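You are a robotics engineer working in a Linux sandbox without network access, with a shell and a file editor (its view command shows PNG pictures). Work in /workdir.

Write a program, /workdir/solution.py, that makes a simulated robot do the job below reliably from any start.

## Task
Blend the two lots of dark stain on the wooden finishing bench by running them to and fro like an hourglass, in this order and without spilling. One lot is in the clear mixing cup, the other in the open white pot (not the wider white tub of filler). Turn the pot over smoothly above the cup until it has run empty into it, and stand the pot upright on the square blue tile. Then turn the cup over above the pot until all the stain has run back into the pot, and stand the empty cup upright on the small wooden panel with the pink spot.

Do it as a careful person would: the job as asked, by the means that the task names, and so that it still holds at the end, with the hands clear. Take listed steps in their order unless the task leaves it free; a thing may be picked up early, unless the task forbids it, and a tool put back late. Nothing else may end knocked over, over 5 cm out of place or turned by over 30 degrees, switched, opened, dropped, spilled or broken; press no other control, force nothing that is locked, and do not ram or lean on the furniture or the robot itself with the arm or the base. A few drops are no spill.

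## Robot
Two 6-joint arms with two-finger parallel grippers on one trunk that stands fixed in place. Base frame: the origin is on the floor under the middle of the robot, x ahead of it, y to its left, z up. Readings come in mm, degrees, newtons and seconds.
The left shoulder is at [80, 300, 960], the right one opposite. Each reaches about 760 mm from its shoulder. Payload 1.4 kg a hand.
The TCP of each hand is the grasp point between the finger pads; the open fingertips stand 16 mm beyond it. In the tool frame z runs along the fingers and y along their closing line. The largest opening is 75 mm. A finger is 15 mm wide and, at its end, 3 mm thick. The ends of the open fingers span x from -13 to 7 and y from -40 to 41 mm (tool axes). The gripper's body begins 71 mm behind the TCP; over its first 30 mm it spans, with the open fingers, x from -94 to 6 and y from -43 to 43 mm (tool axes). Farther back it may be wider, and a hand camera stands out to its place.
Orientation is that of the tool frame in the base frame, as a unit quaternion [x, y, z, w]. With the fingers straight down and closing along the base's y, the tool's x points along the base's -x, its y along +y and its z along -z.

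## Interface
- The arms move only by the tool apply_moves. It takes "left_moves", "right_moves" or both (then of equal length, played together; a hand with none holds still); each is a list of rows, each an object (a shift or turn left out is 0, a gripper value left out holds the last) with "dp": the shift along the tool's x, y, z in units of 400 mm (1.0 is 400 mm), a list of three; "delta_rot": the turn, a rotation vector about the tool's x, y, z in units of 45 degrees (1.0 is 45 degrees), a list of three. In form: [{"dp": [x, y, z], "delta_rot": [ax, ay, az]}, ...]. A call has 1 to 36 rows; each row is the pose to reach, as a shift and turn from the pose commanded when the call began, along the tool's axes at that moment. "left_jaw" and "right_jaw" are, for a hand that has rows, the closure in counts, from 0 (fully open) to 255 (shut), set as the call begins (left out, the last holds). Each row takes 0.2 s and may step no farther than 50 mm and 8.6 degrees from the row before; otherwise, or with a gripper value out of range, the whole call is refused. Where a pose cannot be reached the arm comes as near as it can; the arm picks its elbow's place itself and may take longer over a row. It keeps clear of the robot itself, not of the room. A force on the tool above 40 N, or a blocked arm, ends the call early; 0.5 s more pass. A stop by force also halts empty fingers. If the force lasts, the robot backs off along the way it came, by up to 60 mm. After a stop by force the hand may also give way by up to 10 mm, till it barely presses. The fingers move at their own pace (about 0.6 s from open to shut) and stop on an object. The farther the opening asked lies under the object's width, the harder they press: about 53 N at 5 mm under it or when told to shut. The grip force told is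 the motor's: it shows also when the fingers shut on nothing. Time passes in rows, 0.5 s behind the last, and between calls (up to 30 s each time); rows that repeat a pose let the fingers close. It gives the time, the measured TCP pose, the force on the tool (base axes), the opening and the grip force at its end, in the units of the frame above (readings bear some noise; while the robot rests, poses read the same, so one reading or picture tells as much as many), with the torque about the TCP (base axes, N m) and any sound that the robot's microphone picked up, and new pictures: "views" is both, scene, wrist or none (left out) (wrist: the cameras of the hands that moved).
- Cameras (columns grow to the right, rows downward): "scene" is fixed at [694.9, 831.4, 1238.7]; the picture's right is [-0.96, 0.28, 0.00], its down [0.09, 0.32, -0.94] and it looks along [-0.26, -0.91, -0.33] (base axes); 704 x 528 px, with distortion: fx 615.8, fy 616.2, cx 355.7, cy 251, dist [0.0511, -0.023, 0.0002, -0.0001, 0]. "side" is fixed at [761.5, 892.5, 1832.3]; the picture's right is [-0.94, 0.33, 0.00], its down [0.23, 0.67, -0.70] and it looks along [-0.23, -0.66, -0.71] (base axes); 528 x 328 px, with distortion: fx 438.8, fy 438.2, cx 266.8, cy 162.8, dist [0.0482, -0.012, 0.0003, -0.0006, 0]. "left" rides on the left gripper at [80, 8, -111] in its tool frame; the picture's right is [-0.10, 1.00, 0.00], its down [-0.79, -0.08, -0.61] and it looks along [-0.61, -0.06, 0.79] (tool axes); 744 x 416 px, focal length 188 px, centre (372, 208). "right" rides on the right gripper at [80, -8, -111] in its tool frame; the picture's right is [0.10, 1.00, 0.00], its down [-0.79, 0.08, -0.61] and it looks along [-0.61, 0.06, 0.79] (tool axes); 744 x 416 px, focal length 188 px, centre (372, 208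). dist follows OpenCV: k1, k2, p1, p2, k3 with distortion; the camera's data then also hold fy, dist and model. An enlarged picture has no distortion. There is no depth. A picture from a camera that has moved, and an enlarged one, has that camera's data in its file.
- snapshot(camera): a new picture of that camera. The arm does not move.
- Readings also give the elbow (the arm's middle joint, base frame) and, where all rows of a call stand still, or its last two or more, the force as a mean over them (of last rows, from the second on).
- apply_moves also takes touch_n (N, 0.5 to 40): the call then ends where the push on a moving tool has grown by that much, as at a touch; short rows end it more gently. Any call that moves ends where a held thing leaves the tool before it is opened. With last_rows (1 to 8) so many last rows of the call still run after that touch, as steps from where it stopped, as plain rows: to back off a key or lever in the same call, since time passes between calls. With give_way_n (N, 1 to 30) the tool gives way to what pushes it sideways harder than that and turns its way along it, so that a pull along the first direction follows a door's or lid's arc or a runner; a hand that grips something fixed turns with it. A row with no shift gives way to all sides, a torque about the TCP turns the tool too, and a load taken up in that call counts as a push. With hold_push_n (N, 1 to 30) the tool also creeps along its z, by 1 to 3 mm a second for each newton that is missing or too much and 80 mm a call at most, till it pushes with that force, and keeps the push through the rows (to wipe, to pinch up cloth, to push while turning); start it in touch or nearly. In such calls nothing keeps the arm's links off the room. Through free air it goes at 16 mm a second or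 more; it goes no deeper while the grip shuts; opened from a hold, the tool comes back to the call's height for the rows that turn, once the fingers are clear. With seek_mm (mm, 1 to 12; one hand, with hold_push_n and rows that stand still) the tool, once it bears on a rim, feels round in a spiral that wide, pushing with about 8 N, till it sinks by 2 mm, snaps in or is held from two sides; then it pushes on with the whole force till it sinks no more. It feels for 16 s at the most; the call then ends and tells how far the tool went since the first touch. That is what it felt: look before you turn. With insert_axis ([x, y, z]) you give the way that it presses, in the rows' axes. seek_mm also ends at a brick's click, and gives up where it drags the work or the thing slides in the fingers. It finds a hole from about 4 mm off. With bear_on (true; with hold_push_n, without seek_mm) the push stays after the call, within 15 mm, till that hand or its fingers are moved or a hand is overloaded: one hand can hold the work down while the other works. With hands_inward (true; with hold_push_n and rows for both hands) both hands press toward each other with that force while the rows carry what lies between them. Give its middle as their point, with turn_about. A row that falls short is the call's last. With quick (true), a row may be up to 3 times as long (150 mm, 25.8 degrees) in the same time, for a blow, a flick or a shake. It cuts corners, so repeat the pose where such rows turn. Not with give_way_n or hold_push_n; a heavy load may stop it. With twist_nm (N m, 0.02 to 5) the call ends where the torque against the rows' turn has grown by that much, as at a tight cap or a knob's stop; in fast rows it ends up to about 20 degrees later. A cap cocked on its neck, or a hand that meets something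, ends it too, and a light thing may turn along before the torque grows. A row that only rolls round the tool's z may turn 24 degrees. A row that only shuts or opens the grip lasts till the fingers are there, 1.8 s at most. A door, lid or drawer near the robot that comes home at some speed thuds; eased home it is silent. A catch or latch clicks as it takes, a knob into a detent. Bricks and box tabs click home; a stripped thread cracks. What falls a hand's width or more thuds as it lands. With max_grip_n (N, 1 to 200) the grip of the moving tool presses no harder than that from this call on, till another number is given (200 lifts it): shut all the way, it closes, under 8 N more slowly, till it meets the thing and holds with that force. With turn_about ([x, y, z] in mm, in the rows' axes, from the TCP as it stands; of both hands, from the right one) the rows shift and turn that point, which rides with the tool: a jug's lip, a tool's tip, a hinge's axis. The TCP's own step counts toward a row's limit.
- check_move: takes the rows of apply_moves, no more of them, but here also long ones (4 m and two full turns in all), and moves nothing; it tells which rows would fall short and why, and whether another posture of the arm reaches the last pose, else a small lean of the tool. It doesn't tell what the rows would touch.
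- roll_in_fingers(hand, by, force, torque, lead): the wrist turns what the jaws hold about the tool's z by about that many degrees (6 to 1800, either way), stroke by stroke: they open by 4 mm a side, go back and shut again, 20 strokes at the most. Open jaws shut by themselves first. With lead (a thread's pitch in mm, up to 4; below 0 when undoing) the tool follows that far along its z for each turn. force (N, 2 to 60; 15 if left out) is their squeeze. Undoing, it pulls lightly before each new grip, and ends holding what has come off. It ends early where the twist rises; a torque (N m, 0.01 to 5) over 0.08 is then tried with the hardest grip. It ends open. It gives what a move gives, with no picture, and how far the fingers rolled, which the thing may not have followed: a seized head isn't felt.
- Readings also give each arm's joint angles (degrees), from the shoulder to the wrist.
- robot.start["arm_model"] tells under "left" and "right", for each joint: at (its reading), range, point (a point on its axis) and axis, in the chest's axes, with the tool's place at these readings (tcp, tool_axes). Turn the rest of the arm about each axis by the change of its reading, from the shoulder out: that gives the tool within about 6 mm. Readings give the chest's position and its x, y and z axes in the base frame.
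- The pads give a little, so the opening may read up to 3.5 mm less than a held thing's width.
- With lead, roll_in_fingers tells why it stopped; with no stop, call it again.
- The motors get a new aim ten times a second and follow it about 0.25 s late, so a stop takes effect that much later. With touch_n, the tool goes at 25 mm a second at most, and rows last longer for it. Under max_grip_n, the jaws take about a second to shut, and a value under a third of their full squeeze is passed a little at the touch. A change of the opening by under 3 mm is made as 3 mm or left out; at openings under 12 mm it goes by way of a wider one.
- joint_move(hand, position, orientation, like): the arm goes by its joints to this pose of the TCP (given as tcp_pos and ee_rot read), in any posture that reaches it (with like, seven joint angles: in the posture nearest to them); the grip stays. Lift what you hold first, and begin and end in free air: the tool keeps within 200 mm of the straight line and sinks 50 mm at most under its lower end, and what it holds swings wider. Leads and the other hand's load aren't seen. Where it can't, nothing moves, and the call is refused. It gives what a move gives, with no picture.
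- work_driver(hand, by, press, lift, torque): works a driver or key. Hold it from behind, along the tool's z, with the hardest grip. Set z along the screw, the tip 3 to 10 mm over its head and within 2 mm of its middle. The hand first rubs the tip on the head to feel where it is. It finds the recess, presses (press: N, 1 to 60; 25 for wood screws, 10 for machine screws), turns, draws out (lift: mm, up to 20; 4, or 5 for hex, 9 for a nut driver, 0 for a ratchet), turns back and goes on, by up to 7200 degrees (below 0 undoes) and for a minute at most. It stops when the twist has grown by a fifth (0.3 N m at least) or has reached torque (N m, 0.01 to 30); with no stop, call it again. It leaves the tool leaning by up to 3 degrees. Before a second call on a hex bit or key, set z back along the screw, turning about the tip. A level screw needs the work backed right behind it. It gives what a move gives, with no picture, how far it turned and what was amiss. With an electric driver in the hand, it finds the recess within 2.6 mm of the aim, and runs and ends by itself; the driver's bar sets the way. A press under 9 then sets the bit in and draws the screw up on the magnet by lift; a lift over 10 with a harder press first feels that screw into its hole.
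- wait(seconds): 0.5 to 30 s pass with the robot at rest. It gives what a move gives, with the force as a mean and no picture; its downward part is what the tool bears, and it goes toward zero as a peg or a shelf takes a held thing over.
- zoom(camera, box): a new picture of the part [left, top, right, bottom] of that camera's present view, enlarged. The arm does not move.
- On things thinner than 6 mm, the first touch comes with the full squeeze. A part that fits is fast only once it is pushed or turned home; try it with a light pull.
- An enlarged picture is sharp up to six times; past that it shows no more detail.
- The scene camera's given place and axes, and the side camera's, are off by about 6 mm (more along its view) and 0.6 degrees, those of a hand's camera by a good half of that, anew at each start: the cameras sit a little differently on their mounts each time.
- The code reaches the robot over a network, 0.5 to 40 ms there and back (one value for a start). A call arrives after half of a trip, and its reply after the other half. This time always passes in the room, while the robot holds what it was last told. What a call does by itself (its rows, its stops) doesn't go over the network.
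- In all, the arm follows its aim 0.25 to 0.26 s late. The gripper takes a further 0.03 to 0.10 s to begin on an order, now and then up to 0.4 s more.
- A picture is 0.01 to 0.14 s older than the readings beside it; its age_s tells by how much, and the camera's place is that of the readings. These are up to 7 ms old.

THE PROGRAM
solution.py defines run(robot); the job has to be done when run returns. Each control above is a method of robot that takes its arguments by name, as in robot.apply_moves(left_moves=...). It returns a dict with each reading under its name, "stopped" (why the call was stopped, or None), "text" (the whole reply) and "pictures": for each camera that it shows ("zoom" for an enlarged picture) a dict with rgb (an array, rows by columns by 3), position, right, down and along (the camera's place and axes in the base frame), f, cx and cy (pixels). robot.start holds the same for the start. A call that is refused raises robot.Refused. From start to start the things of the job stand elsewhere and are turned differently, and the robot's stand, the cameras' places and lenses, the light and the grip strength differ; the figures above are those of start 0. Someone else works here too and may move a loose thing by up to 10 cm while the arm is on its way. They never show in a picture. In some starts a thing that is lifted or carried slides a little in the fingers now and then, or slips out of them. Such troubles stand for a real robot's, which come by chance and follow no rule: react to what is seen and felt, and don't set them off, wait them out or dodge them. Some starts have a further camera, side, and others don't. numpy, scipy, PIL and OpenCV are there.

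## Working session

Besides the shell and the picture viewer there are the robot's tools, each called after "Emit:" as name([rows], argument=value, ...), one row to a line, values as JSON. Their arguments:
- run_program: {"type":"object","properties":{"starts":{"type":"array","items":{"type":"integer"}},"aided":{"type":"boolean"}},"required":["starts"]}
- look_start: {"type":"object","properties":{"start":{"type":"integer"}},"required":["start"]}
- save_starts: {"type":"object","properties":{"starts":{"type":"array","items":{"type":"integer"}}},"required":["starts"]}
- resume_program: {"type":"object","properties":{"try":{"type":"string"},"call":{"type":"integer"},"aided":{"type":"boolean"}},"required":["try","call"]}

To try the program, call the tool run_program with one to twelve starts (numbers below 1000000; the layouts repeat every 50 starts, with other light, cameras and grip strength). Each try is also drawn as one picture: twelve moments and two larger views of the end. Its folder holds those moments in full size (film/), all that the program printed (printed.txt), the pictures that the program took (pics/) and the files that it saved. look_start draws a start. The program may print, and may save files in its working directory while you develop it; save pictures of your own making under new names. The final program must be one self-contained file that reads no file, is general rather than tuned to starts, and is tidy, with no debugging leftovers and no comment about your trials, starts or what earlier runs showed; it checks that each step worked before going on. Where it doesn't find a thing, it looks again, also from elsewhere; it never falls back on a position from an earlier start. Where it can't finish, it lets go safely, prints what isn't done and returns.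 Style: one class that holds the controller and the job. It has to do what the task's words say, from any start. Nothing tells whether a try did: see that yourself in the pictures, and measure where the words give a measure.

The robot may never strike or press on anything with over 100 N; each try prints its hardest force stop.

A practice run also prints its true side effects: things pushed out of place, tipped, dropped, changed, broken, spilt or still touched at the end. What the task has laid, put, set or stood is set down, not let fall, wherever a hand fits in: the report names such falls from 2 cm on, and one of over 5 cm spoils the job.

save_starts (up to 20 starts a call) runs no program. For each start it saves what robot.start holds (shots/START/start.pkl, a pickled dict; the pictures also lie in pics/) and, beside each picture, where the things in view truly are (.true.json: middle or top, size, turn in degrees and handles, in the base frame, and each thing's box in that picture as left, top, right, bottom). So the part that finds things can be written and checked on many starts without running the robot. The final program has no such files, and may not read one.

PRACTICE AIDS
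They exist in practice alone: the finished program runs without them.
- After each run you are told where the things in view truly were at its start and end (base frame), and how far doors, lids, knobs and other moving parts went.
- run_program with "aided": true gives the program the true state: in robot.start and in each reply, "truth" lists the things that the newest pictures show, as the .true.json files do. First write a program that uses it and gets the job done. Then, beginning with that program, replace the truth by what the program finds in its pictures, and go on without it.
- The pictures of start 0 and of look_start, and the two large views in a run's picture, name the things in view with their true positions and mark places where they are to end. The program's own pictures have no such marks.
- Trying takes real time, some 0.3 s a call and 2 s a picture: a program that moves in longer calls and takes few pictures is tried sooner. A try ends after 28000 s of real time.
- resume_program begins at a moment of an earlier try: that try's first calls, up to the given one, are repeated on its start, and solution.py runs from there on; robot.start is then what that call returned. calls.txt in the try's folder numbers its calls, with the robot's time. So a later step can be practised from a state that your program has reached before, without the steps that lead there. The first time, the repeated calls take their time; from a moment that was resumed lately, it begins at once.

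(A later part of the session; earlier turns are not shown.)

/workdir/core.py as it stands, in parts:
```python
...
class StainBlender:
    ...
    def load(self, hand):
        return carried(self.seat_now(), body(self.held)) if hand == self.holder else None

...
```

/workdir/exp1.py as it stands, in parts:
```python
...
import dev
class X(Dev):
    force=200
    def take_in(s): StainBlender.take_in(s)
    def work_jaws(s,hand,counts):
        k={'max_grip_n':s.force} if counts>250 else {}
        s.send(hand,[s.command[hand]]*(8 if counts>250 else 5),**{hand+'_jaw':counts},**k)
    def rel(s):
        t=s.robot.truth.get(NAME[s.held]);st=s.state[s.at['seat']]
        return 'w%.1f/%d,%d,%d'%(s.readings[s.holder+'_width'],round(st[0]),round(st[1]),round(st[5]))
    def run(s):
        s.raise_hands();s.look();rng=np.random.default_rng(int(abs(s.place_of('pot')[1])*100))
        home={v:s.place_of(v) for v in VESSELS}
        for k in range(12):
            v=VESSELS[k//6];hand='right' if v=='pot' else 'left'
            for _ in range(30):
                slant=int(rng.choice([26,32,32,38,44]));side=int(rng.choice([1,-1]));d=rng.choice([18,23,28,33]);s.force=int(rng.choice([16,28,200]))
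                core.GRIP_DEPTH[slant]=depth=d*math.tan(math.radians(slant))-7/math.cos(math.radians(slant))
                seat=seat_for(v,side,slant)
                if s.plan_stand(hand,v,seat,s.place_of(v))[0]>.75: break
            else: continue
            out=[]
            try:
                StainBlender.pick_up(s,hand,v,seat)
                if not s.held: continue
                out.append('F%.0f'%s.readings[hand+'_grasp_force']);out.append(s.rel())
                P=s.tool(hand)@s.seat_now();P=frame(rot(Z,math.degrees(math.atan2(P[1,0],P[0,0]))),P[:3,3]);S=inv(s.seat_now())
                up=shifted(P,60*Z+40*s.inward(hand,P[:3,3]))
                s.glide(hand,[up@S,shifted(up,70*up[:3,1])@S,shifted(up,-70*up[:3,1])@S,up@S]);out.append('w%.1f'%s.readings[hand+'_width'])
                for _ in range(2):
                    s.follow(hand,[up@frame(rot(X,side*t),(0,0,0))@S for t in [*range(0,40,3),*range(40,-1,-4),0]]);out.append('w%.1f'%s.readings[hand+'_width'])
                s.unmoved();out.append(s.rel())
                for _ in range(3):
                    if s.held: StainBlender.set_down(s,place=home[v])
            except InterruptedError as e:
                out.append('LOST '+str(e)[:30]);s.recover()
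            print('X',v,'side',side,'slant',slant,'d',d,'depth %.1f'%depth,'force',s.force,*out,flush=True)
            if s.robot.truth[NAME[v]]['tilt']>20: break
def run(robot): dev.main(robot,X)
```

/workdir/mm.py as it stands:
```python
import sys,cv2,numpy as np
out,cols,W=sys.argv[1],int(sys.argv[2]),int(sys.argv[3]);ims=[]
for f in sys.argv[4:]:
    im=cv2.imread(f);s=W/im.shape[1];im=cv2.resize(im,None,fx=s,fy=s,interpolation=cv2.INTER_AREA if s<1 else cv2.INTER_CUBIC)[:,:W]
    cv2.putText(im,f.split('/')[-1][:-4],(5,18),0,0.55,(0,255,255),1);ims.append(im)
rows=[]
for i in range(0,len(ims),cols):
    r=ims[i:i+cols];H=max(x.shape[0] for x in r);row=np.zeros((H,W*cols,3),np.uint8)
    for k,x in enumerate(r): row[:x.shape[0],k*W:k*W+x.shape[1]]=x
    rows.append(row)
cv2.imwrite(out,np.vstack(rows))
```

Emit:
run_program(starts=[0,3,6,7,11,21], aided=true)

```text
start 0: the program ran to its end; ended at 40 s after 34 calls; force stops 0; side effects: stain pot is still touched; picture: runs/013_start0/film.png
truly, at the start (base frame, mm): stain pot middle [540.0, -26.0, 900.0], turned -125.0 degrees; mixing cup middle [542.0, 119.0, 895.0], turned 115.0 degrees; wall tile middle [586.0, -201.0, 853.0], turned -155.0 degrees; filled panel middle [561.0, 290.0, 859.0], turned -90.0 degrees; spray can middle [560.0, -330.0, 933.0], turned 90.0 degrees; filler tub middle [521.0, 450.0, 900.0], turned -90.0 degrees; spray can button middle [560.0, -330.0, 1027.0], slid to -0.0 (shut 0.0, open 4.0); painted slat middle [681.0, 410.0, 860.0], turned -90.0 degrees; wax tin middle [741.0, 190.0, 864.0], turned -90.0 degrees; sanding drawer middle [644.0, -140.0, 663.0], slid to 0.0 (shut 0.0, open 360.0); painted slat middle [771.0, 410.0, 860.0], turned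 -90.0 degrees; primer dish middle [761.0, -110.0, 873.0], turned -180.0 degrees; oil dish middle [761.0, 50.0, 873.0], turned -180.0 degrees; paint brush middle [840.0, -290.0, 858.0], turned 0.0 degrees
truly, at the end (base frame, mm): stain pot middle [492.0, -56.0, 1019.0], turned -107.0 degrees; mixing cup middle [542.0, 119.0, 895.0], turned 115.0 degrees; wall tile middle [586.0, -201.0, 853.0], turned -155.0 degrees; filled panel middle [561.0, 290.0, 859.0], turned -90.0 degrees; filler tub middle [521.0, 450.0, 900.0], turned -90.0 degrees; spray can button middle [560.0, -330.0, 1027.0], slid to -0.0 (shut 0.0, open 4.0); spray can middle [560.0, -330.0, 933.0], turned 90.0 degrees; oil dish middle [761.0, 50.0, 873.0], turned -180.0 degrees; primer dish middle [761.0, -110.0, 873.0], turned -180.0 degrees; wax tin middle [741.0, 190.0, 864.0], turned -90.0 degrees; painted slat middle [681.0, 410.0, 860.0], turned -90.0 degrees
truly, parts that move: spray can button slides from 0 (shut) to 4 (open) mm: -0 at the start, -0 to -0 on the way, -0 at the end; sanding drawer slides from 0 (shut) to 360 (open) mm: 0 at the start, 0 to 0 on the way, 0 at the end; hood fan switch turns from 0 (shut) to 50 (open) degrees: -0 at the start, -0 to -0 on the way, -0 at the end
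Traceback (most recent call last):
TypeError: cannot unpack non-iterable type object

start 3: the program ran to its end; ended at 40 s after 34 calls; force stops 0; side effects: stain pot is still touched; picture: runs/013_start3/film.png
truly, at the start (base frame, mm): stain pot middle [577.0, -39.0, 900.0], turned 3.0 degrees; mixing cup middle [555.0, 95.0, 895.0], turned 54.0 degrees; wall tile middle [548.0, -200.0, 853.0], turned 62.0 degrees; filled panel middle [546.0, 268.0, 859.0], turned -165.0 degrees; spray can middle [560.0, -380.0, 933.0], turned 90.0 degrees; filler tub middle [560.0, 432.0, 900.0], turned -90.0 degrees; spray can button middle [560.0, -380.0, 1028.0], slid to -0.0 (shut 0.0, open 4.0); painted slat middle [720.0, 392.0, 860.0], turned -90.0 degrees; sanding drawer middle [644.0, -190.0, 663.0], slid to 0.0 (shut 0.0, open 360.0); mixer speed dial middle [660.0, 555.0, 905.0], turned to 0.0 degrees (shut 0.0, open 160.0); wax tin middle [780.0, 172.0, 864.0], turned -90.0 degrees; painted slat middle [810.0, 392.0, 860.0], turned -90.0 degrees; primer dish middle [800.0, -128.0, 873.0], turned -180.0 degrees
truly, at the end (base frame, mm): stain pot middle [522.0, -66.0, 1019.0], turned 1.0 degrees; mixing cup middle [555.0, 95.0, 895.0], turned 54.0 degrees; wall tile middle [548.0, -200.0, 853.0], turned 62.0 degrees; filled panel middle [546.0, 268.0, 859.0], turned -165.0 degrees; spray can button middle [560.0, -380.0, 1028.0], slid to -0.0 (shut 0.0, open 4.0); spray can middle [560.0, -380.0, 933.0], turned 90.0 degrees; primer dish middle [800.0, -128.0, 873.0], turned -180.0 degrees; filler tub middle [560.0, 432.0, 900.0], turned -90.0 degrees; oil dish middle [800.0, 32.0, 873.0], turned -180.0 degrees; wax tin middle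 [780.0, 172.0, 864.0], turned -90.0 degrees; sanding drawer middle [644.0, -190.0, 663.0], slid to 0.0 (shut 0.0, open 360.0); mixer speed dial middle [660.0, 555.0, 905.0], turned to 0.0 degrees (shut 0.0, open 160.0); paint brush middle [840.0, -340.0, 858.0], turned 0.0 degrees; painted slat middle [720.0, 392.0, 860.0], turned -90.0 degrees
truly, parts that move: spray can button slides from 0 (shut) to 4 (open) mm: -0 at the start, -0 to -0 on the way, -0 at the end; sanding drawer slides from 0 (shut) to 360 (open) mm: 0 at the start, 0 to 0 on the way, 0 at the end; mixer speed dial turns from 0 (shut) to 160 (open) degrees: 0 at the start, 0 to 0 on the way, 0 at the end; hood fan switch turns from 0 (shut) to 50 (open) degrees: -0 at the start, -0 to -0 on the way, -0 at the end
Traceback (most recent call last):
TypeError: cannot unpack non-iterable type object

start 6: the program ran to its end; ended at 42 s after 36 calls; force stops 0; side effects: stain pot is still touched; picture: runs/013_start6/film.png
truly, at the start (base frame, mm): stain pot middle [579.0, -90.0, 900.0], turned 141.0 degrees; mixing cup middle [530.0, 102.0, 895.0], turned -180.0 degrees; wall tile middle [565.0, -246.0, 853.0], turned 159.0 degrees; filled panel middle [555.0, 262.0, 859.0], turned 95.0 degrees; spray can middle [560.0, -380.0, 933.0], turned 90.0 degrees; filler tub middle [560.0, 427.0, 900.0], turned -90.0 degrees; spray can button middle [560.0, -380.0, 1027.0], slid to -0.0 (shut 0.0, open 4.0); painted slat middle [720.0, 387.0, 860.0], turned -90.0 degrees; sanding drawer middle [644.0, -190.0, 663.0], slid to 0.0 (shut 0.0, open 360.0); mixer speed dial middle [660.0, 555.0, 905.0], turned to 0.0 degrees (shut 0.0, open 160.0); wax tin middle [780.0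, 167.0, 864.0], turned -90.0 degrees; painted slat middle [810.0, 387.0, 860.0], turned -90.0 degrees; primer dish middle [800.0, -133.0, 873.0], turned -180.0 degrees
truly, at the end (base frame, mm): stain pot middle [523.0, -112.0, 1020.0], turned 141.0 degrees; mixing cup middle [530.0, 102.0, 895.0], turned -180.0 degrees; wall tile middle [565.0, -246.0, 853.0], turned 159.0 degrees; filled panel middle [555.0, 262.0, 859.0], turned 95.0 degrees; spray can button middle [560.0, -380.0, 1027.0], slid to -0.0 (shut 0.0, open 4.0); spray can middle [560.0, -380.0, 933.0], turned 90.0 degrees; filler tub middle [560.0, 427.0, 900.0], turned -90.0 degrees; primer dish middle [800.0, -133.0, 873.0], turned -180.0 degrees; oil dish middle [800.0, 27.0, 873.0], turned -180.0 degrees; sanding drawer middle [644.0, -190.0, 663.0], slid to 0.0 (shut 0.0, open 360.0); paint brush middle [840.0, -340.0, 858.0], turned 0.0 degrees; painted slat middle [720.0, 387.0, 860.0], turned -90.0 degrees; mixer speed dial middle [660.0, 555.0, 905.0], turned to 0.0 degrees (shut 0.0, open 160.0); wax tin middle [780.0, 167.0, 864.0], turned -90.0 degrees
truly, parts that move: spray can button slides from 0 (shut) to 4 (open) mm: -0 at the start, -0 to -0 on the way, -0 at the end; sanding drawer slides from 0 (shut) to 360 (open) mm: 0 at the start, 0 to 0 on the way, 0 at the end; mixer speed dial turns from 0 (shut) to 160 (open) degrees: 0 at the start, 0 to 0 on the way, 0 at the end; hood fan switch turns from 0 (shut) to 50 (open) degrees: -0 at the start, -0 to -0 on the way, -0 at the end
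Traceback (most recent call last):
TypeError: cannot unpack non-iterable type object

start 7: the program ran to its end; ended at 42 s after 35 calls; force stops 0; side effects: stain pot is still touched; picture: runs/013_start7/film.png
truly, at the start (base frame, mm): stain pot middle [521.0, -29.0, 900.0], turned -170.0 degrees; mixing cup middle [615.0, 108.0, 895.0], turned 177.0 degrees; wall tile middle [518.0, -213.0, 853.0], turned 10.0 degrees; filled panel middle [520.0, 284.0, 859.0], turned 82.0 degrees; spray can middle [560.0, -330.0, 933.0], turned 90.0 degrees; filler tub middle [515.0, 450.0, 900.0], turned -90.0 degrees; spray can button middle [560.0, -330.0, 1027.0], slid to -0.0 (shut 0.0, open 4.0); painted slat middle [675.0, 410.0, 860.0], turned -90.0 degrees; wax tin middle [735.0, 190.0, 864.0], turned -90.0 degrees; sanding drawer middle [644.0, -140.0, 663.0], slid to 0.0 (shut 0.0, open 360.0); painted slat middle [765.0, 410.0, 860.0], turned -90.0 degrees; primer dish middle [755.0, -110.0, 873.0], turned -180.0 degrees; oil dish middle [755.0, 50.0, 873.0], turned -180.0 degrees; paint brush middle [840.0, -290.0, 858.0], turned 0.0 degrees
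truly, at the end (base frame, mm): stain pot middle [475.0, -54.0, 1019.0], turned -154.0 degrees; mixing cup middle [615.0, 108.0, 895.0], turned 177.0 degrees; wall tile middle [518.0, -213.0, 853.0], turned 10.0 degrees; filled panel middle [520.0, 284.0, 859.0], turned 82.0 degrees; filler tub middle [515.0, 450.0, 900.0], turned -90.0 degrees; spray can button middle [560.0, -330.0, 1027.0], slid to -0.0 (shut 0.0, open 4.0); spray can middle [560.0, -330.0, 933.0], turned 90.0 degrees; oil dish middle [755.0, 50.0, 873.0], turned -180.0 degrees; primer dish middle [755.0, -110.0, 873.0], turned -180.0 degrees; painted slat middle [675.0, 410.0, 860.0], turned -90.0 degrees; wax tin middle [735.0, 190.0, 864.0], turned -90.0 degrees
truly, parts that move: spray can button slides from 0 (shut) to 4 (open) mm: -0 at the start, -0 to -0 on the way, -0 at the end; sanding drawer slides from 0 (shut) to 360 (open) mm: 0 at the start, 0 to 0 on the way, 0 at the end; hood fan switch turns from 0 (shut) to 50 (open) degrees: -0 at the start, -0 to -0 on the way, -0 at the end
Traceback (most recent call last):
TypeError: cannot unpack non-iterable type object

start 11: the program ran to its end; ended at 41 s after 34 calls; force stops 0; side effects: stain pot is still touched; picture: runs/013_start11/film.png
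truly, at the start (base frame, mm): stain pot middle [528.0, -39.0, 900.0], turned -23.0 degrees; mixing cup middle [629.0, 112.0, 895.0], turned -53.0 degrees; wall tile middle [664.0, -182.0, 853.0], turned 1.0 degrees; filled panel middle [585.0, 254.0, 859.0], turned -10.0 degrees; spray can middle [560.0, -280.0, 933.0], turned 90.0 degrees; spray can button middle [560.0, -280.0, 1027.0], slid to -0.0 (shut 0.0, open 4.0); filler tub middle [560.0, 453.0, 900.0], turned -90.0 degrees; painted slat middle [720.0, 413.0, 860.0], turned -90.0 degrees; sanding drawer middle [644.0, -90.0, 663.0], slid to 0.0 (shut 0.0, open 360.0); wax tin middle [780.0, 193.0, 864.0], turned -90.0 degrees; painted slat middle [810.0, 413.0, 860.0], turned -90.0 degrees; mixer speed dial middle [660.0, 655.0, 905.0], turned to 0.0 degrees (shut 0.0, open 160.0); primer dish middle [800.0, -107.0, 873.0], turned -180.0 degrees
truly, at the end (base frame, mm): stain pot middle [475.0, -66.0, 1022.0], turned -25.0 degrees; mixing cup middle [629.0, 112.0, 895.0], turned -53.0 degrees; wall tile middle [664.0, -182.0, 853.0], turned 1.0 degrees; filled panel middle [585.0, 254.0, 859.0], turned -10.0 degrees; spray can button middle [560.0, -280.0, 1027.0], slid to -0.0 (shut 0.0, open 4.0); spray can middle [560.0, -280.0, 933.0], turned 90.0 degrees; filler tub middle [560.0, 453.0, 900.0], turned -90.0 degrees; primer dish middle [800.0, -107.0, 873.0], turned -180.0 degrees; oil dish middle [800.0, 53.0, 873.0], turned -180.0 degrees; sanding drawer middle [644.0, -90.0, 663.0], slid to 0.0 (shut 0.0, open 360.0); paint brush middle [840.0, -240.0, 858.0], turned 0.0 degrees; painted slat middle [720.0, 413.0, 860.0], turned -90.0 degrees
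truly, parts that move: spray can button slides from 0 (shut) to 4 (open) mm: -0 at the start, -0 to -0 on the way, -0 at the end; sanding drawer slides from 0 (shut) to 360 (open) mm: 0 at the start, 0 to 0 on the way, 0 at the end; mixer speed dial turns from 0 (shut) to 160 (open) degrees: 0 at the start, 0 to 0 on the way, 0 at the end; hood fan switch turns from 0 (shut) to 50 (open) degrees: -0 at the start, -0 to -0 on the way, -0 at the end
Traceback (most recent call last):
TypeError: cannot unpack non-iterable type object

start 21: the program ran to its end; ended at 40 s after 35 calls; force stops 0; side effects: stain pot is still touched; picture: runs/013_start21/film.png
truly, at the start (base frame, mm): stain pot middle [625.0, -68.0, 900.0], turned -84.0 degrees; mixing cup middle [564.0, 67.0, 895.0], turned 162.0 degrees; wall tile middle [558.0, -203.0, 853.0], turned 30.0 degrees; filled panel middle [548.0, 243.0, 859.0], turned 89.0 degrees; spray can middle [560.0, -380.0, 933.0], turned 90.0 degrees; filler tub middle [560.0, 429.0, 900.0], turned -90.0 degrees; spray can button middle [560.0, -380.0, 1028.0], slid to -0.0 (shut 0.0, open 4.0); painted slat middle [720.0, 389.0, 860.0], turned -90.0 degrees; sanding drawer middle [644.0, -190.0, 663.0], slid to 0.0 (shut 0.0, open 360.0); mixer speed dial middle [660.0, 555.0, 905.0], turned to 0.0 degrees (shut 0.0, open 160.0); wax tin middle [780.0, 169.0, 864.0], turned -90.0 degrees; painted slat middle [810.0, 389.0, 860.0], turned -90.0 degrees; primer dish middle [800.0, -131.0, 873.0], turned -180.0 degrees
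truly, at the end (base frame, mm): stain pot middle [568.0, -92.0, 1019.0], turned -91.0 degrees; mixing cup middle [564.0, 67.0, 895.0], turned 162.0 degrees; wall tile middle [558.0, -203.0, 853.0], turned 30.0 degrees; filled panel middle [548.0, 243.0, 859.0], turned 89.0 degrees; primer dish middle [800.0, -131.0, 873.0], turned -180.0 degrees; oil dish middle [800.0, 29.0, 873.0], turned -180.0 degrees; spray can button middle [560.0, -380.0, 1028.0], slid to -0.0 (shut 0.0, open 4.0); filler tub middle [560.0, 429.0, 900.0], turned -90.0 degrees; spray can middle [560.0, -380.0, 933.0], turned 90.0 degrees; wax tin middle [780.0, 169.0, 864.0], turned -90.0 degrees; sanding drawer middle [644.0, -190.0, 663.0], slid to 0.0 (shut 0.0, open 360.0); oil pad middle [920.0, 89.0, 887.0], turned -90.0 degrees; mixer speed dial middle [660.0, 555.0, 905.0], turned to 0.0 degrees (shut 0.0, open 160.0); painted slat middle [720.0, 389.0, 860.0], turned -90.0 degrees
truly, parts that move: spray can button slides from 0 (shut) to 4 (open) mm: -0 at the start, -0 to -0 on the way, -0 at the end; sanding drawer slides from 0 (shut) to 360 (open) mm: 0 at the start, 0 to 0 on the way, 0 at the end; mixer speed dial turns from 0 (shut) to 160 (open) degrees: 0 at the start, 0 to 0 on the way, 0 at the end; hood fan switch turns from 0 (shut) to 50 (open) degrees: -0 at the start, -0 to -0 on the way, -0 at the end
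Traceback (most recent call last):
TypeError: cannot unpack non-iterable type object
```

```bash
cd /workdir; grep '^X' runs/013*/log.txt | sed 's/runs.013_start//; s/.log.txt:X//; s/side //; s/slant //; s/depth //; s/force //' | sort -k8,8n -k6,6n -k4,4n
```

```text
(no output)
```

```bash
cd /workdir; sed -i 's/class X(Dev)/class Exp(Dev)/; s/dev.main(robot,X)/dev.main(robot,Exp)/; s/for k in range(12):/for k in range(20):/; s/VESSELS\[k\/\/6\]/VESSELS[k\/\/10]/' exp1.py; python3 -c "import exp1"
```

```text
(no output)
```

Emit:
run_program(starts=[0,3,7,11], aided=true)

```text
start 0: the program ran to its end; ended at 1098 s after 1084 calls; force stops 0; side effects: measuring cup tipped; spilled 43 ml or g; measuring cup was dropped, not set down; something was spilt; picture: runs/014_start0/film.png
truly, at the start (base frame, mm): stain pot middle [540.0, -26.0, 900.0], turned -125.0 degrees; mixing cup middle [542.0, 119.0, 895.0], turned 115.0 degrees; wall tile middle [586.0, -201.0, 853.0], turned -155.0 degrees; filled panel middle [561.0, 290.0, 859.0], turned -90.0 degrees; spray can middle [560.0, -330.0, 933.0], turned 90.0 degrees; filler tub middle [521.0, 450.0, 900.0], turned -90.0 degrees; spray can button middle [560.0, -330.0, 1027.0], slid to -0.0 (shut 0.0, open 4.0); painted slat middle [681.0, 410.0, 860.0], turned -90.0 degrees; wax tin middle [741.0, 190.0, 864.0], turned -90.0 degrees; sanding drawer middle [644.0, -140.0, 663.0], slid to 0.0 (shut 0.0, open 360.0); painted slat middle [771.0, 410.0, 860.0], turned -90.0 degrees; primer dish middle [761.0, -110.0, 873.0], turned -180.0 degrees; oil dish middle [761.0, 50.0, 873.0], turned -180.0 degrees; paint brush middle [840.0, -290.0, 858.0], turned 0.0 degrees
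truly, at the end (base frame, mm): stain pot middle [552.0, -14.0, 900.0], turned 129.0 degrees; wall tile middle [586.0, -201.0, 853.0], turned -155.0 degrees; filled panel middle [561.0, 290.0, 859.0], turned -90.0 degrees; spray can button middle [560.0, -330.0, 1027.0], slid to -0.0 (shut 0.0, open 4.0); spray can middle [560.0, -330.0, 933.0], turned 90.0 degrees; hood fan switch middle [525.0, -480.0, 1378.0], turned to -0.0 degrees (shut 0.0, open 50.0); filler tub middle [521.0, 450.0, 900.0], turned -90.0 degrees; wax tin middle [741.0, 190.0, 864.0], turned -90.0 degrees; oil dish middle [761.0, 50.0, 873.0], turned 180.0 degrees; painted slat middle [681.0, 410.0, 860.0], turned -90.0 degrees
truly, parts that move: spray can button slides from 0 (shut) to 4 (open) mm: -0 at the start, -0 to -0 on the way, -0 at the end; sanding drawer slides from 0 (shut) to 360 (open) mm: 0 at the start, 0 to 0 on the way, 0 at the end; hood fan switch turns from 0 (shut) to 50 (open) degrees: -0 at the start, -0 to -0 on the way, -0 at the end
  call 154 apply_moves STOPPED stopped in row 7 (right hand): the held thing left the tool; the commanded pose is now the measured one | clock: 156.7 
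  call 1076 apply_moves STOPPED stopped in row 4 (left hand): the held thing left the tool; the commanded pose is now the measured one | clock: 1091.0

start 3: the program ran to its end; ended at 1218 s after 1206 calls; force stops 0; side effects: none; picture: runs/014_start3/film.png
truly, at the start (base frame, mm): stain pot middle [577.0, -39.0, 900.0], turned 3.0 degrees; mixing cup middle [555.0, 95.0, 895.0], turned 54.0 degrees; wall tile middle [548.0, -200.0, 853.0], turned 62.0 degrees; filled panel middle [546.0, 268.0, 859.0], turned -165.0 degrees; spray can middle [560.0, -380.0, 933.0], turned 90.0 degrees; filler tub middle [560.0, 432.0, 900.0], turned -90.0 degrees; spray can button middle [560.0, -380.0, 1028.0], slid to -0.0 (shut 0.0, open 4.0); painted slat middle [720.0, 392.0, 860.0], turned -90.0 degrees; sanding drawer middle [644.0, -190.0, 663.0], slid to 0.0 (shut 0.0, open 360.0); mixer speed dial middle [660.0, 555.0, 905.0], turned to 0.0 degrees (shut 0.0, open 160.0); wax tin middle [780.0, 172.0, 864.0], turned -90.0 degrees; painted slat middle [810.0, 392.0, 860.0], turned -90.0 degrees; primer dish middle [800.0, -128.0, 873.0], turned -180.0 degrees
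truly, at the end (base frame, mm): stain pot middle [579.0, -34.0, 900.0], turned -44.0 degrees; mixing cup middle [559.0, 92.0, 895.0], turned 85.0 degrees; wall tile middle [548.0, -200.0, 853.0], turned 62.0 degrees; filled panel middle [546.0, 268.0, 859.0], turned -165.0 degrees; spray can button middle [560.0, -380.0, 1028.0], slid to -0.0 (shut 0.0, open 4.0); spray can middle [560.0, -380.0, 933.0], turned 90.0 degrees; hood fan switch middle [525.0, -530.0, 1378.0], turned to -0.0 degrees (shut 0.0, open 50.0); wax tin middle [780.0, 172.0, 864.0], turned -90.0 degrees; filler tub middle [560.0, 432.0, 900.0], turned -90.0 degrees; oil dish middle [800.0, 32.0, 873.0], turned -180.0 degrees; painted slat middle [720.0, 392.0, 860.0], turned -90.0 degrees
truly, parts that move: spray can button slides from 0 (shut) to 4 (open) mm: -0 at the start, -0 to -0 on the way, -0 at the end; sanding drawer slides from 0 (shut) to 360 (open) mm: 0 at the start, 0 to 0 on the way, 0 at the end; mixer speed dial turns from 0 (shut) to 160 (open) degrees: 0 at the start, 0 to 0 on the way, 0 at the end; hood fan switch turns from 0 (shut) to 50 (open) degrees: -0 at the start, -0 to -0 on the way, -0 at the end

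start 7: the program ran to its end; ended at 446 s after 428 calls; force stops 0; side effects: stain pot tipped; spilled 80 ml or g; stain pot was dropped, not set down; something was spilt; picture: runs/014_start7/film.png
truly, at the start (base frame, mm): stain pot middle [521.0, -29.0, 900.0], turned -170.0 degrees; mixing cup middle [615.0, 108.0, 895.0], turned 177.0 degrees; wall tile middle [518.0, -213.0, 853.0], turned 10.0 degrees; filled panel middle [520.0, 284.0, 859.0], turned 82.0 degrees; spray can middle [560.0, -330.0, 933.0], turned 90.0 degrees; filler tub middle [515.0, 450.0, 900.0], turned -90.0 degrees; spray can button middle [560.0, -330.0, 1027.0], slid to -0.0 (shut 0.0, open 4.0); painted slat middle [675.0, 410.0, 860.0], turned -90.0 degrees; wax tin middle [735.0, 190.0, 864.0], turned -90.0 degrees; sanding drawer middle [644.0, -140.0, 663.0], slid to 0.0 (shut 0.0, open 360.0); painted slat middle [765.0, 410.0, 860.0], turned -90.0 degrees; primer dish middle [755.0, -110.0, 873.0], turned -180.0 degrees; oil dish middle [755.0, 50.0, 873.0], turned -180.0 degrees; paint brush middle [840.0, -290.0, 858.0], turned 0.0 degrees
truly, at the end (base frame, mm): stain pot middle [366.0, -339.0, 43.0], turned -80.0 degrees; mixing cup middle [615.0, 108.0, 895.0], turned 177.0 degrees; wall tile middle [518.0, -213.0, 853.0], turned 10.0 degrees; filled panel middle [520.0, 284.0, 859.0], turned 82.0 degrees; spray can button middle [560.0, -330.0, 1027.0], slid to -0.0 (shut 0.0, open 4.0); spray can middle [560.0, -330.0, 933.0], turned 90.0 degrees; filler tub middle [515.0, 450.0, 900.0], turned -90.0 degrees; primer dish middle [755.0, -110.0, 873.0], turned -180.0 degrees; painted slat middle [675.0, 410.0, 860.0], turned -90.0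 degrees; oil dish middle [755.0, 50.0, 873.0], turned -180.0 degrees; wax tin middle [735.0, 190.0, 864.0], turned -90.0 degrees
truly, parts that move: spray can button slides from 0 (shut) to 4 (open) mm: -0 at the start, -0 to -0 on the way, -0 at the end; sanding drawer slides from 0 (shut) to 360 (open) mm: 0 at the start, 0 to 0 on the way, 0 at the end; hood fan switch turns from 0 (shut) to 50 (open) degrees: -0 at the start, -0 to -0 on the way, -0 at the end
call 28 apply_moves STOPPED stopped in row 8 (right hand): the held thing left the tool; the commanded pose is now the measured one | clock: 32.6 left
  call 420 apply_moves STOPPED stopped in row 4 (right hand): the held thing left the tool; the commanded pose is now the measured one | clock: 438.6

start 11: the program ran to its end; ended at 538 s after 531 calls; force stops 0; side effects: stain pot tipped; spilled 78 ml or g; something was spilt; picture: runs/014_start11/film.png
truly, at the start (base frame, mm): stain pot middle [528.0, -39.0, 900.0], turned -23.0 degrees; mixing cup middle [629.0, 112.0, 895.0], turned -53.0 degrees; wall tile middle [664.0, -182.0, 853.0], turned 1.0 degrees; filled panel middle [585.0, 254.0, 859.0], turned -10.0 degrees; spray can middle [560.0, -280.0, 933.0], turned 90.0 degrees; spray can button middle [560.0, -280.0, 1027.0], slid to -0.0 (shut 0.0, open 4.0); filler tub middle [560.0, 453.0, 900.0], turned -90.0 degrees; painted slat middle [720.0, 413.0, 860.0], turned -90.0 degrees; sanding drawer middle [644.0, -90.0, 663.0], slid to 0.0 (shut 0.0, open 360.0); wax tin middle [780.0, 193.0, 864.0], turned -90.0 degrees; painted slat middle [810.0, 413.0, 860.0], turned -90.0 degrees; mixer speed dial middle [660.0, 655.0, 905.0], turned to 0.0 degrees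 (shut 0.0, open 160.0); primer dish middle [800.0, -107.0, 873.0], turned -180.0 degrees
truly, at the end (base frame, mm): stain pot middle [119.0, 320.0, 43.0], turned -20.0 degrees; mixing cup middle [636.0, 111.0, 895.0], turned -47.0 degrees; wall tile middle [666.0, -184.0, 853.0], turned 1.0 degrees; filled panel middle [585.0, 254.0, 859.0], turned -10.0 degrees; spray can button middle [560.0, -280.0, 1027.0], slid to -0.0 (shut 0.0, open 4.0); spray can middle [560.0, -280.0, 933.0], turned 90.0 degrees; filler tub middle [560.0, 453.0, 900.0], turned -90.0 degrees; primer dish middle [800.0, -107.0, 873.0], turned -180.0 degrees; oil dish middle [800.0, 53.0, 873.0], turned -180.0 degrees; sanding drawer middle [644.0, -90.0, 663.0], slid to 0.0 (shut 0.0, open 360.0); painted slat middle [720.0, 413.0, 860.0], turned -90.0 degrees
truly, parts that move: spray can button slides from 0 (shut) to 4 (open) mm: -0 at the start, -0 to -0 on the way, -0 at the end; sanding drawer slides from 0 (shut) to 360 (open) mm: 0 at the start, 0 to 0 on the way, 0 at the end; mixer speed dial turns from 0 (shut) to 160 (open) degrees: 0 at the start, 0 to 0 on the way, 0 at the end; hood fan switch turns from 0 (shut) to 50 (open) degrees: -0 at the start, -0 to -0 on the way, -0 at the end
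  call 321 apply_moves STOPPED stopped in row 6 (right hand): the held thing left the tool; the commanded pose is now the measured one | clock: 332.6 
  call 523 apply_moves STOPPED stopped in row 9 (right hand): the held thing left the tool; the commanded pose is now the measured one | clock: 530.8
```

```bash
cd /workdir; grep '^X' runs/014*/log.txt | sed 's/runs.014_start//; s/.log.txt:X//; s/side //; s/slant //; s/depth //; s/force //' | sort -k8,8n -k6,6n -k4,4n | awk '{$5="";print}'
```

```text
0 cup -1 26  18 1.0 16 F23 w6.7/-1,-1,-1 w6.7 w6.7 w6.1 w6.1/0,-4,1
11 pot 1 26  18 1.0 16 F14 w6.7/-1,0,2 w6.7 w5.2 w5.2 w5.2/-2,-2,5
7 pot -1 26  18 1.0 16 F18 w5.2/3,-1,4 w5.2 w5.2 w5.2 w5.2/3,-1,4
7 pot 1 26  23 3.4 16 F16 w5.5/-2,-1,2 LOST stopped in row 4 (right hand):
7 pot 1 26  23 3.4 16 F24 w6.9/-3,-1,3 w6.9 w6.2 w6.2 w6.2/-4,-4,4
0 cup -1 32  23 6.1 16 F18 w2.1/2,-2,8 w2.1 w2.1 w2.1 w2.1/3,-2,10
0 pot -1 32  23 6.1 16 F19 w6.3/2,-1,3 LOST stopped in row 7 (right hand):
0 pot 1 32  23 6.1 16 F17 w7.3/-1,0,3 w7.1 w7.1 w7.1 w7.1/-1,0,3
3 pot 1 32  23 6.1 16 F29 w6.8/0,1,2 w6.8 w6.8 w6.8 w6.8/-1,1,2
11 pot -1 38  23 9.1 16 F16 w7.0/1,0,0 w7.0 w6.1 w6.1 w6.1/2,-4,2
3 pot 1 26  28 5.9 16 F22 w7.1/-1,-1,2 w7.1 w7.1 w7.1 w7.1/-1,-1,1
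0 cup -1 32  28 9.2 16 F44 w6.3/-3,-4,-1 w6.3 w6.3 w6.3 w6.3/-3,-4,-1
3 cup -1 32  28 9.2 16 F19 w7.8/-2,0,-2 w7.8 w7.8 w7.8 w7.8/-1,1,-1
11 pot 1 44  28 17.3 16 F24 w7.8/2,0,1 w7.8 w6.1 w6.1 w6.1/0,-6,3
3 cup 1 44  28 17.3 16 F15 w7.1/2,0,-1 w6.8 w6.8 w6.8 w6.8/1,0,-1
7 pot -1 44  28 17.3 16 F31 w8.3/0,0,1 w8.3 w8.3 w7.5 w7.5/1,-2,2
0 pot -1 32  33 12.4 16 F19 w8.4/-1,-4,-1 w8.4 w8.0 w7.1 w7.1/1,-10,2
0 pot 1 32  33 12.4 16 F41 w6.3/-2,-5,4 w5.2 w4.6 w3.6 w3.6/-3,-18,15
3 pot -1 38  33 16.9 16 F29 w8.5/0,0,1 w8.5 w8.5 w8.5 w8.5/0,-1,1
0 pot -1 26  18 1.0 28 F26 w5.7/2,-2,3 w5.7 w5.2 w2.1 w2.1/5,-10,10
7 pot -1 26  18 1.0 28 LOST stopped in row 8 (right hand):
3 pot -1 32  18 3.0 28 F24 w5.8/2,-1,2 w5.8 w5.8 w5.8 w5.8/3,-1,3
3 pot -1 32  18 3.0 28 F28 w5.8/1,0,2 w5.8 w5.8 w5.8 w5.8/1,0,2
0 cup -1 38  18 5.2 28 F25 w3.1/0,-2,6 LOST stopped in row 4 (left hand):
0 cup 1 38  18 5.2 28 F28 w6.1/1,-2,0 w6.1 w6.1 w5.2 w5.2/1,-4,0
0 pot -1 44  18 7.7 28 F26 w4.6/2,-2,3 w4.6 w4.6 w4.6 w4.6/2,-2,2
0 pot -1 38  23 9.1 28 F35 w6.3/1,-2,2 w5.7 w5.7 w5.7 w5.7/1,-6,3
7 pot 1 44  23 12.5 28 F39 w6.1/-1,0,2 w5.6 w5.6 w5.6 w5.6/-1,-3,3
0 pot -1 26  28 5.9 28 F28 w5.7/3,-10,6 w5.7 w5.7 w5.7 w5.7/3,-10,6
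0 cup -1 32  28 9.2 28 F33 w8.2/-3,-2,-2 w7.1 w7.1 w7.1 w7.1/-3,-5,-1
11 pot -1 38  28 13.0 28 LOST stopped in row 6 (right hand):
3 pot -1 44  28 17.3 28 F38 w7.5/-1,0,1 w7.5 w7.5 w7.1 w7.1/-1,0,0
11 pot -1 32  33 12.4 28 F29 w7.5/1,-3,1 w7.5 w6.7 w6.7 w6.7/2,-7,3
3 pot -1 44  33 22.1 28 F30 w8.8/0,0,1 w8.8 w8.8 w8.5 w8.5/-1,0,0
7 pot 1 44  33 22.1 28 F32 w8.8/2,1,-1 w8.8 w8.8 w8.8 w8.8/2,1,-1
11 pot 1 26  18 1.0 200 F52 w5.5/-2,0,2 w4.6 w4.6 w4.6 w4.6/-3,-5,5
11 pot -1 32  18 3.0 200 LOST stopped in row 9 (right hand):
3 cup 1 32  18 3.0 200 F56 w5.4/0,0,0 w5.4 w5.4 w5.4 w5.4/0,1,0
3 cup -1 38  18 5.2 200 F56 w5.4/0,0,1 w5.4 w5.4 w5.4 w5.4/1,1,2
0 pot 1 44  18 7.7 200 F53 w5.2/-3,-2,6 w5.2 w4.8 w4.8 w4.8/-4,-5,7
11 pot 1 44  18 7.7 200 F52 w5.2/0,-1,2 w5.2 w5.2 w4.6 w4.6/0,-3,3
3 pot 1 44  18 7.7 200 F56 w5.4/-2,-1,3 w5.4 w5.4 w5.4 w5.4/-2,-1,3
0 cup 1 32  23 6.1 200 F52 w6.7/1,-1,-1 w6.7 w6.7 w6.7 w6.7/2,-2,-2
0 pot -1 32  23 6.1 200 F53 w6.5/3,-2,2 w6.3 w5.2 w5.2 w5.2/3,-8,4
11 pot -1 38  23 9.1 200 F52 w6.1/0,0,1 w6.1 w6.1 w6.1 w6.1/0,0,1
3 cup -1 38  23 9.1 200 F56 w6.1/0,0,-1 w6.1 w6.1 w6.1 w6.1/1,1,1
3 pot 1 38  23 9.1 200 F56 w5.4/0,0,2 w5.4 w5.4 w5.4 w5.4/-1,0,3
7 pot 1 38  23 9.1 200 F51 w6.2/-1,0,2 w5.5 w5.2 w5.2 w5.2/-2,-6,4
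3 cup 1 44  23 12.5 200 F56 w5.8/2,1,-2 w5.8 w5.8 w5.8 w5.8/1,1,-2
11 pot 1 26  28 5.9 200 F52 w7.0/0,-1,1 w7.0 w7.0 w7.0 w7.0/-1,-1,1
0 cup -1 32  28 9.2 200 F53 w7.6/-3,-2,-2 w7.3 w7.3 w7.3 w7.3/-3,-2,-1
3 cup 1 32  28 9.2 200 F56 w6.8/1,-1,-2 w6.8 w6.8 w6.8 w6.8/2,0,-2
3 cup 1 38  28 13.0 200 F56 w7.1/2,-2,-3 w7.1 w7.1 w7.1 w7.1/2,-1,-3
3 pot -1 44  28 17.3 200 F56 w6.1/0,1,2 w6.1 w6.1 w6.1 w6.1/0,0,1
0 cup -1 32  33 12.4 200 F53 w9.0/-3,-3,-2 w9.0 w9.0 w8.8 w8.8/-3,-3,-2
3 cup 1 32  33 12.4 200 F56 w7.5/2,-2,-3 w7.5 w7.5 w7.5 w7.5/2,-2,-2
3 cup -1 38  33 16.9 200 F56 w8.5/-2,0,-1 w8.5 w8.2 w8.2 w8.2/-1,1,0
```

```bash
cd /workdir
python3 - <<'E'
import pickle,glob,numpy as np
ev=[];
for d in sorted(glob.glob('runs/01[124]_start*')):
    L=pickle.load(open(d+'/calls.pkl','rb'));out=[];T=0
    for h in ('left','right'):
        pw=None
        for (n,name,a,r),(n0,_,a0,r0) in zip(L[1:],L):
            held=r0[h+'_grasp_force']>8 and r0[h+'_width']>.5 and a.get(h+'_jaw') is None
            if held:
                T+=.2*len(a.get(h+'_moves',[]))
                dw=r0[h+'_width']-r[h+'_width']
                if dw>.45: out.append('%.1f>%.1f'%(r0[h+'_width'],r[h+'_width']));ev.append((r0[h+'_width'],r[h+'_width'],r0[h+'_grasp_force']))
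    print(d[5:],'%ds'%T,' '.join(out))
ev=np.array(ev);f=ev[ev[:,2]>48]
for lo,hi in((0,4),(4,5),(5,6),(6,7),(7,8),(8,10)):
    g=f[(f[:,0]>=lo)&(f[:,0]<hi)];print(lo,hi,np.sort(g[:,0]-g[:,1]).round(1))
E
```

```text
011_start0 79s 7.8>7.3 7.3>6.5 6.3>5.5 5.5>4.8
011_start1 38s 9.4>6.8 6.5>6.0 6.0>4.9
011_start10 90s 8.3>7.8
011_start11 35s 7.0>4.1 8.7>0.0
011_start12 0s 
011_start13 79s 8.1>5.1 5.1>4.3 7.3>6.8 6.8>5.1 5.1>4.6
011_start2 10s 8.0>0.0
011_start4 78s 7.5>5.1 5.1>4.6 8.2>5.9 5.8>5.1
011_start5 10s 8.4>7.3 8.0>0.0
011_start6 83s 8.1>7.6 8.9>8.0 8.0>7.4
011_start7 86s 8.2>6.4 6.1>5.1 6.6>4.9 4.8>3.9
011_start8 83s 5.7>5.2
012_start1 84s 5.7>4.9 6.2>4.7 4.7>3.9
012_start11 82s 7.0>5.2 6.4>5.8
012_start12 64s 5.1>3.5 7.0>6.2
012_start2 96s 5.6>5.0 5.6>4.8 2.8>1.8 6.0>5.0
012_start5 88s 5.9>5.2
012_start9 78s 
014_start0 418s 7.6>6.3 8.2>7.1 7.1>5.7 6.7>6.1 6.1>5.2 6.9>2.1 5.9>3.1 3.1>0.0 8.4>5.7 6.3>0.0 9.7>8.4 8.0>7.1 9.9>6.3 6.3>5.2 5.2>4.6 4.6>3.6 6.3>5.7 5.7>5.2 5.2>2.1 6.3>5.2
014_start11 192s 7.0>6.1 6.7>5.2 8.4>7.5 7.5>6.7 5.2>4.6 7.8>6.1 7.5>0.0 5.5>4.6 5.2>0.0
014_start3 482s 
014_start7 153s 4.9>0.3 8.3>7.5 6.9>6.2 6.2>5.5 6.1>5.6 5.5>0.0
0 4 [1.]
4 5 [0.8 0.9]
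5 6 [0.5 0.5 0.5 0.6 0.6 0.7 0.7 0.7 0.8 0.8 0.8 0.9 1.6 5.2]
6 7 [0.5 0.6 0.7 0.8 1.  1.  1.1 1.1 1.5 1.7 1.7]
7 8 [0.5 0.5 0.8 0.8 1.8 2.4 2.9]
8 10 [0.5 0.5 0.6 0.9 1.1 1.8 2.3 2.6 3.  8.  8.  8.7]
```

```bash
cd /workdir; for d in runs/012*; do echo -n "${d:5}: "; grep -o 'POUR\|letgo\|\*cup\| t1[0-9][0-9]\| st[0-9]*$' $d/log.txt | tr '\n' ' ' | sed 's/\*cup  */*/g; s/  */ /g; s/st//g'; echo; done; python3 mm.py v/m.png 2 744 runs/012_start9/look08.jpg runs/012_start9/look18.jpg >/dev/null; grep -n 't1[0-9][0-9]' runs/012_start9/log.txt | cut -c1-40
```

```text
012_start1:  20 22 22 *18 *17 *19 *21 letgo 22 22 23 18 22 POUR 23 22 t114 53 44 44 letgo 45 44 43 *18 *17 POUR *18 *31 *t109 0 *0 *0 letgo 0 0 0 *0 *0 *0 *0 letgo 0 0 
012_start11:  7 7 6 *6 *0 *6 *13 letgo 21 20 0 0 2 POUR 20 20 t115 42 38 37 letgo 41 42 38 *15 *14 POUR *18 *1 *t109 0 *0 *0 letgo 0 0 0 *0 *0 *0 *0 letgo 0 0 
012_start12:  24 26 26 *19 *17 *16 *23 *26 POUR *18 POUR *2 *19 *t106 0 *0 *0 letgo 0 0 0 0 0 0 0 letgo 0 0 
012_start2:  19 20 20 21 20 25 31 letgo 21 24 19 14 19 POUR 26 26 t115 47 29 28 letgo 43 45 45 *35 *32 *39 *41 letgo 44 48 46 *31 *30 POUR *34 *40 *t113 0 *0 *0 letgo 0 0 0 *0 *0 *0 *0 letgo 0 0 
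012_start5:  19 22 22 *13 *19 *16 *21 letgo 22 25 22 9 22 POUR 29 30 t111 49 41 36 letgo 44 50 46 *22 *40 POUR *0 *11 *t113 0 *0 *0 letgo 0 0 0 *0 *0 *0 *0 letgo 0 0 
012_start9:  18 21 21 21 21 POUR 21 21 t109 42 43 43 letgo 40 44 40 *21 *23 POUR *27 *18 *t109 0 *0 *0 letgo 0 0 0 *0 *0 *0 *0 letgo 0 0 
10:[58 61s] look 8 *pot [14 -1 -2] t109/
24:[137 152s] look 18 pot [16 0] 4/9/5/5
```

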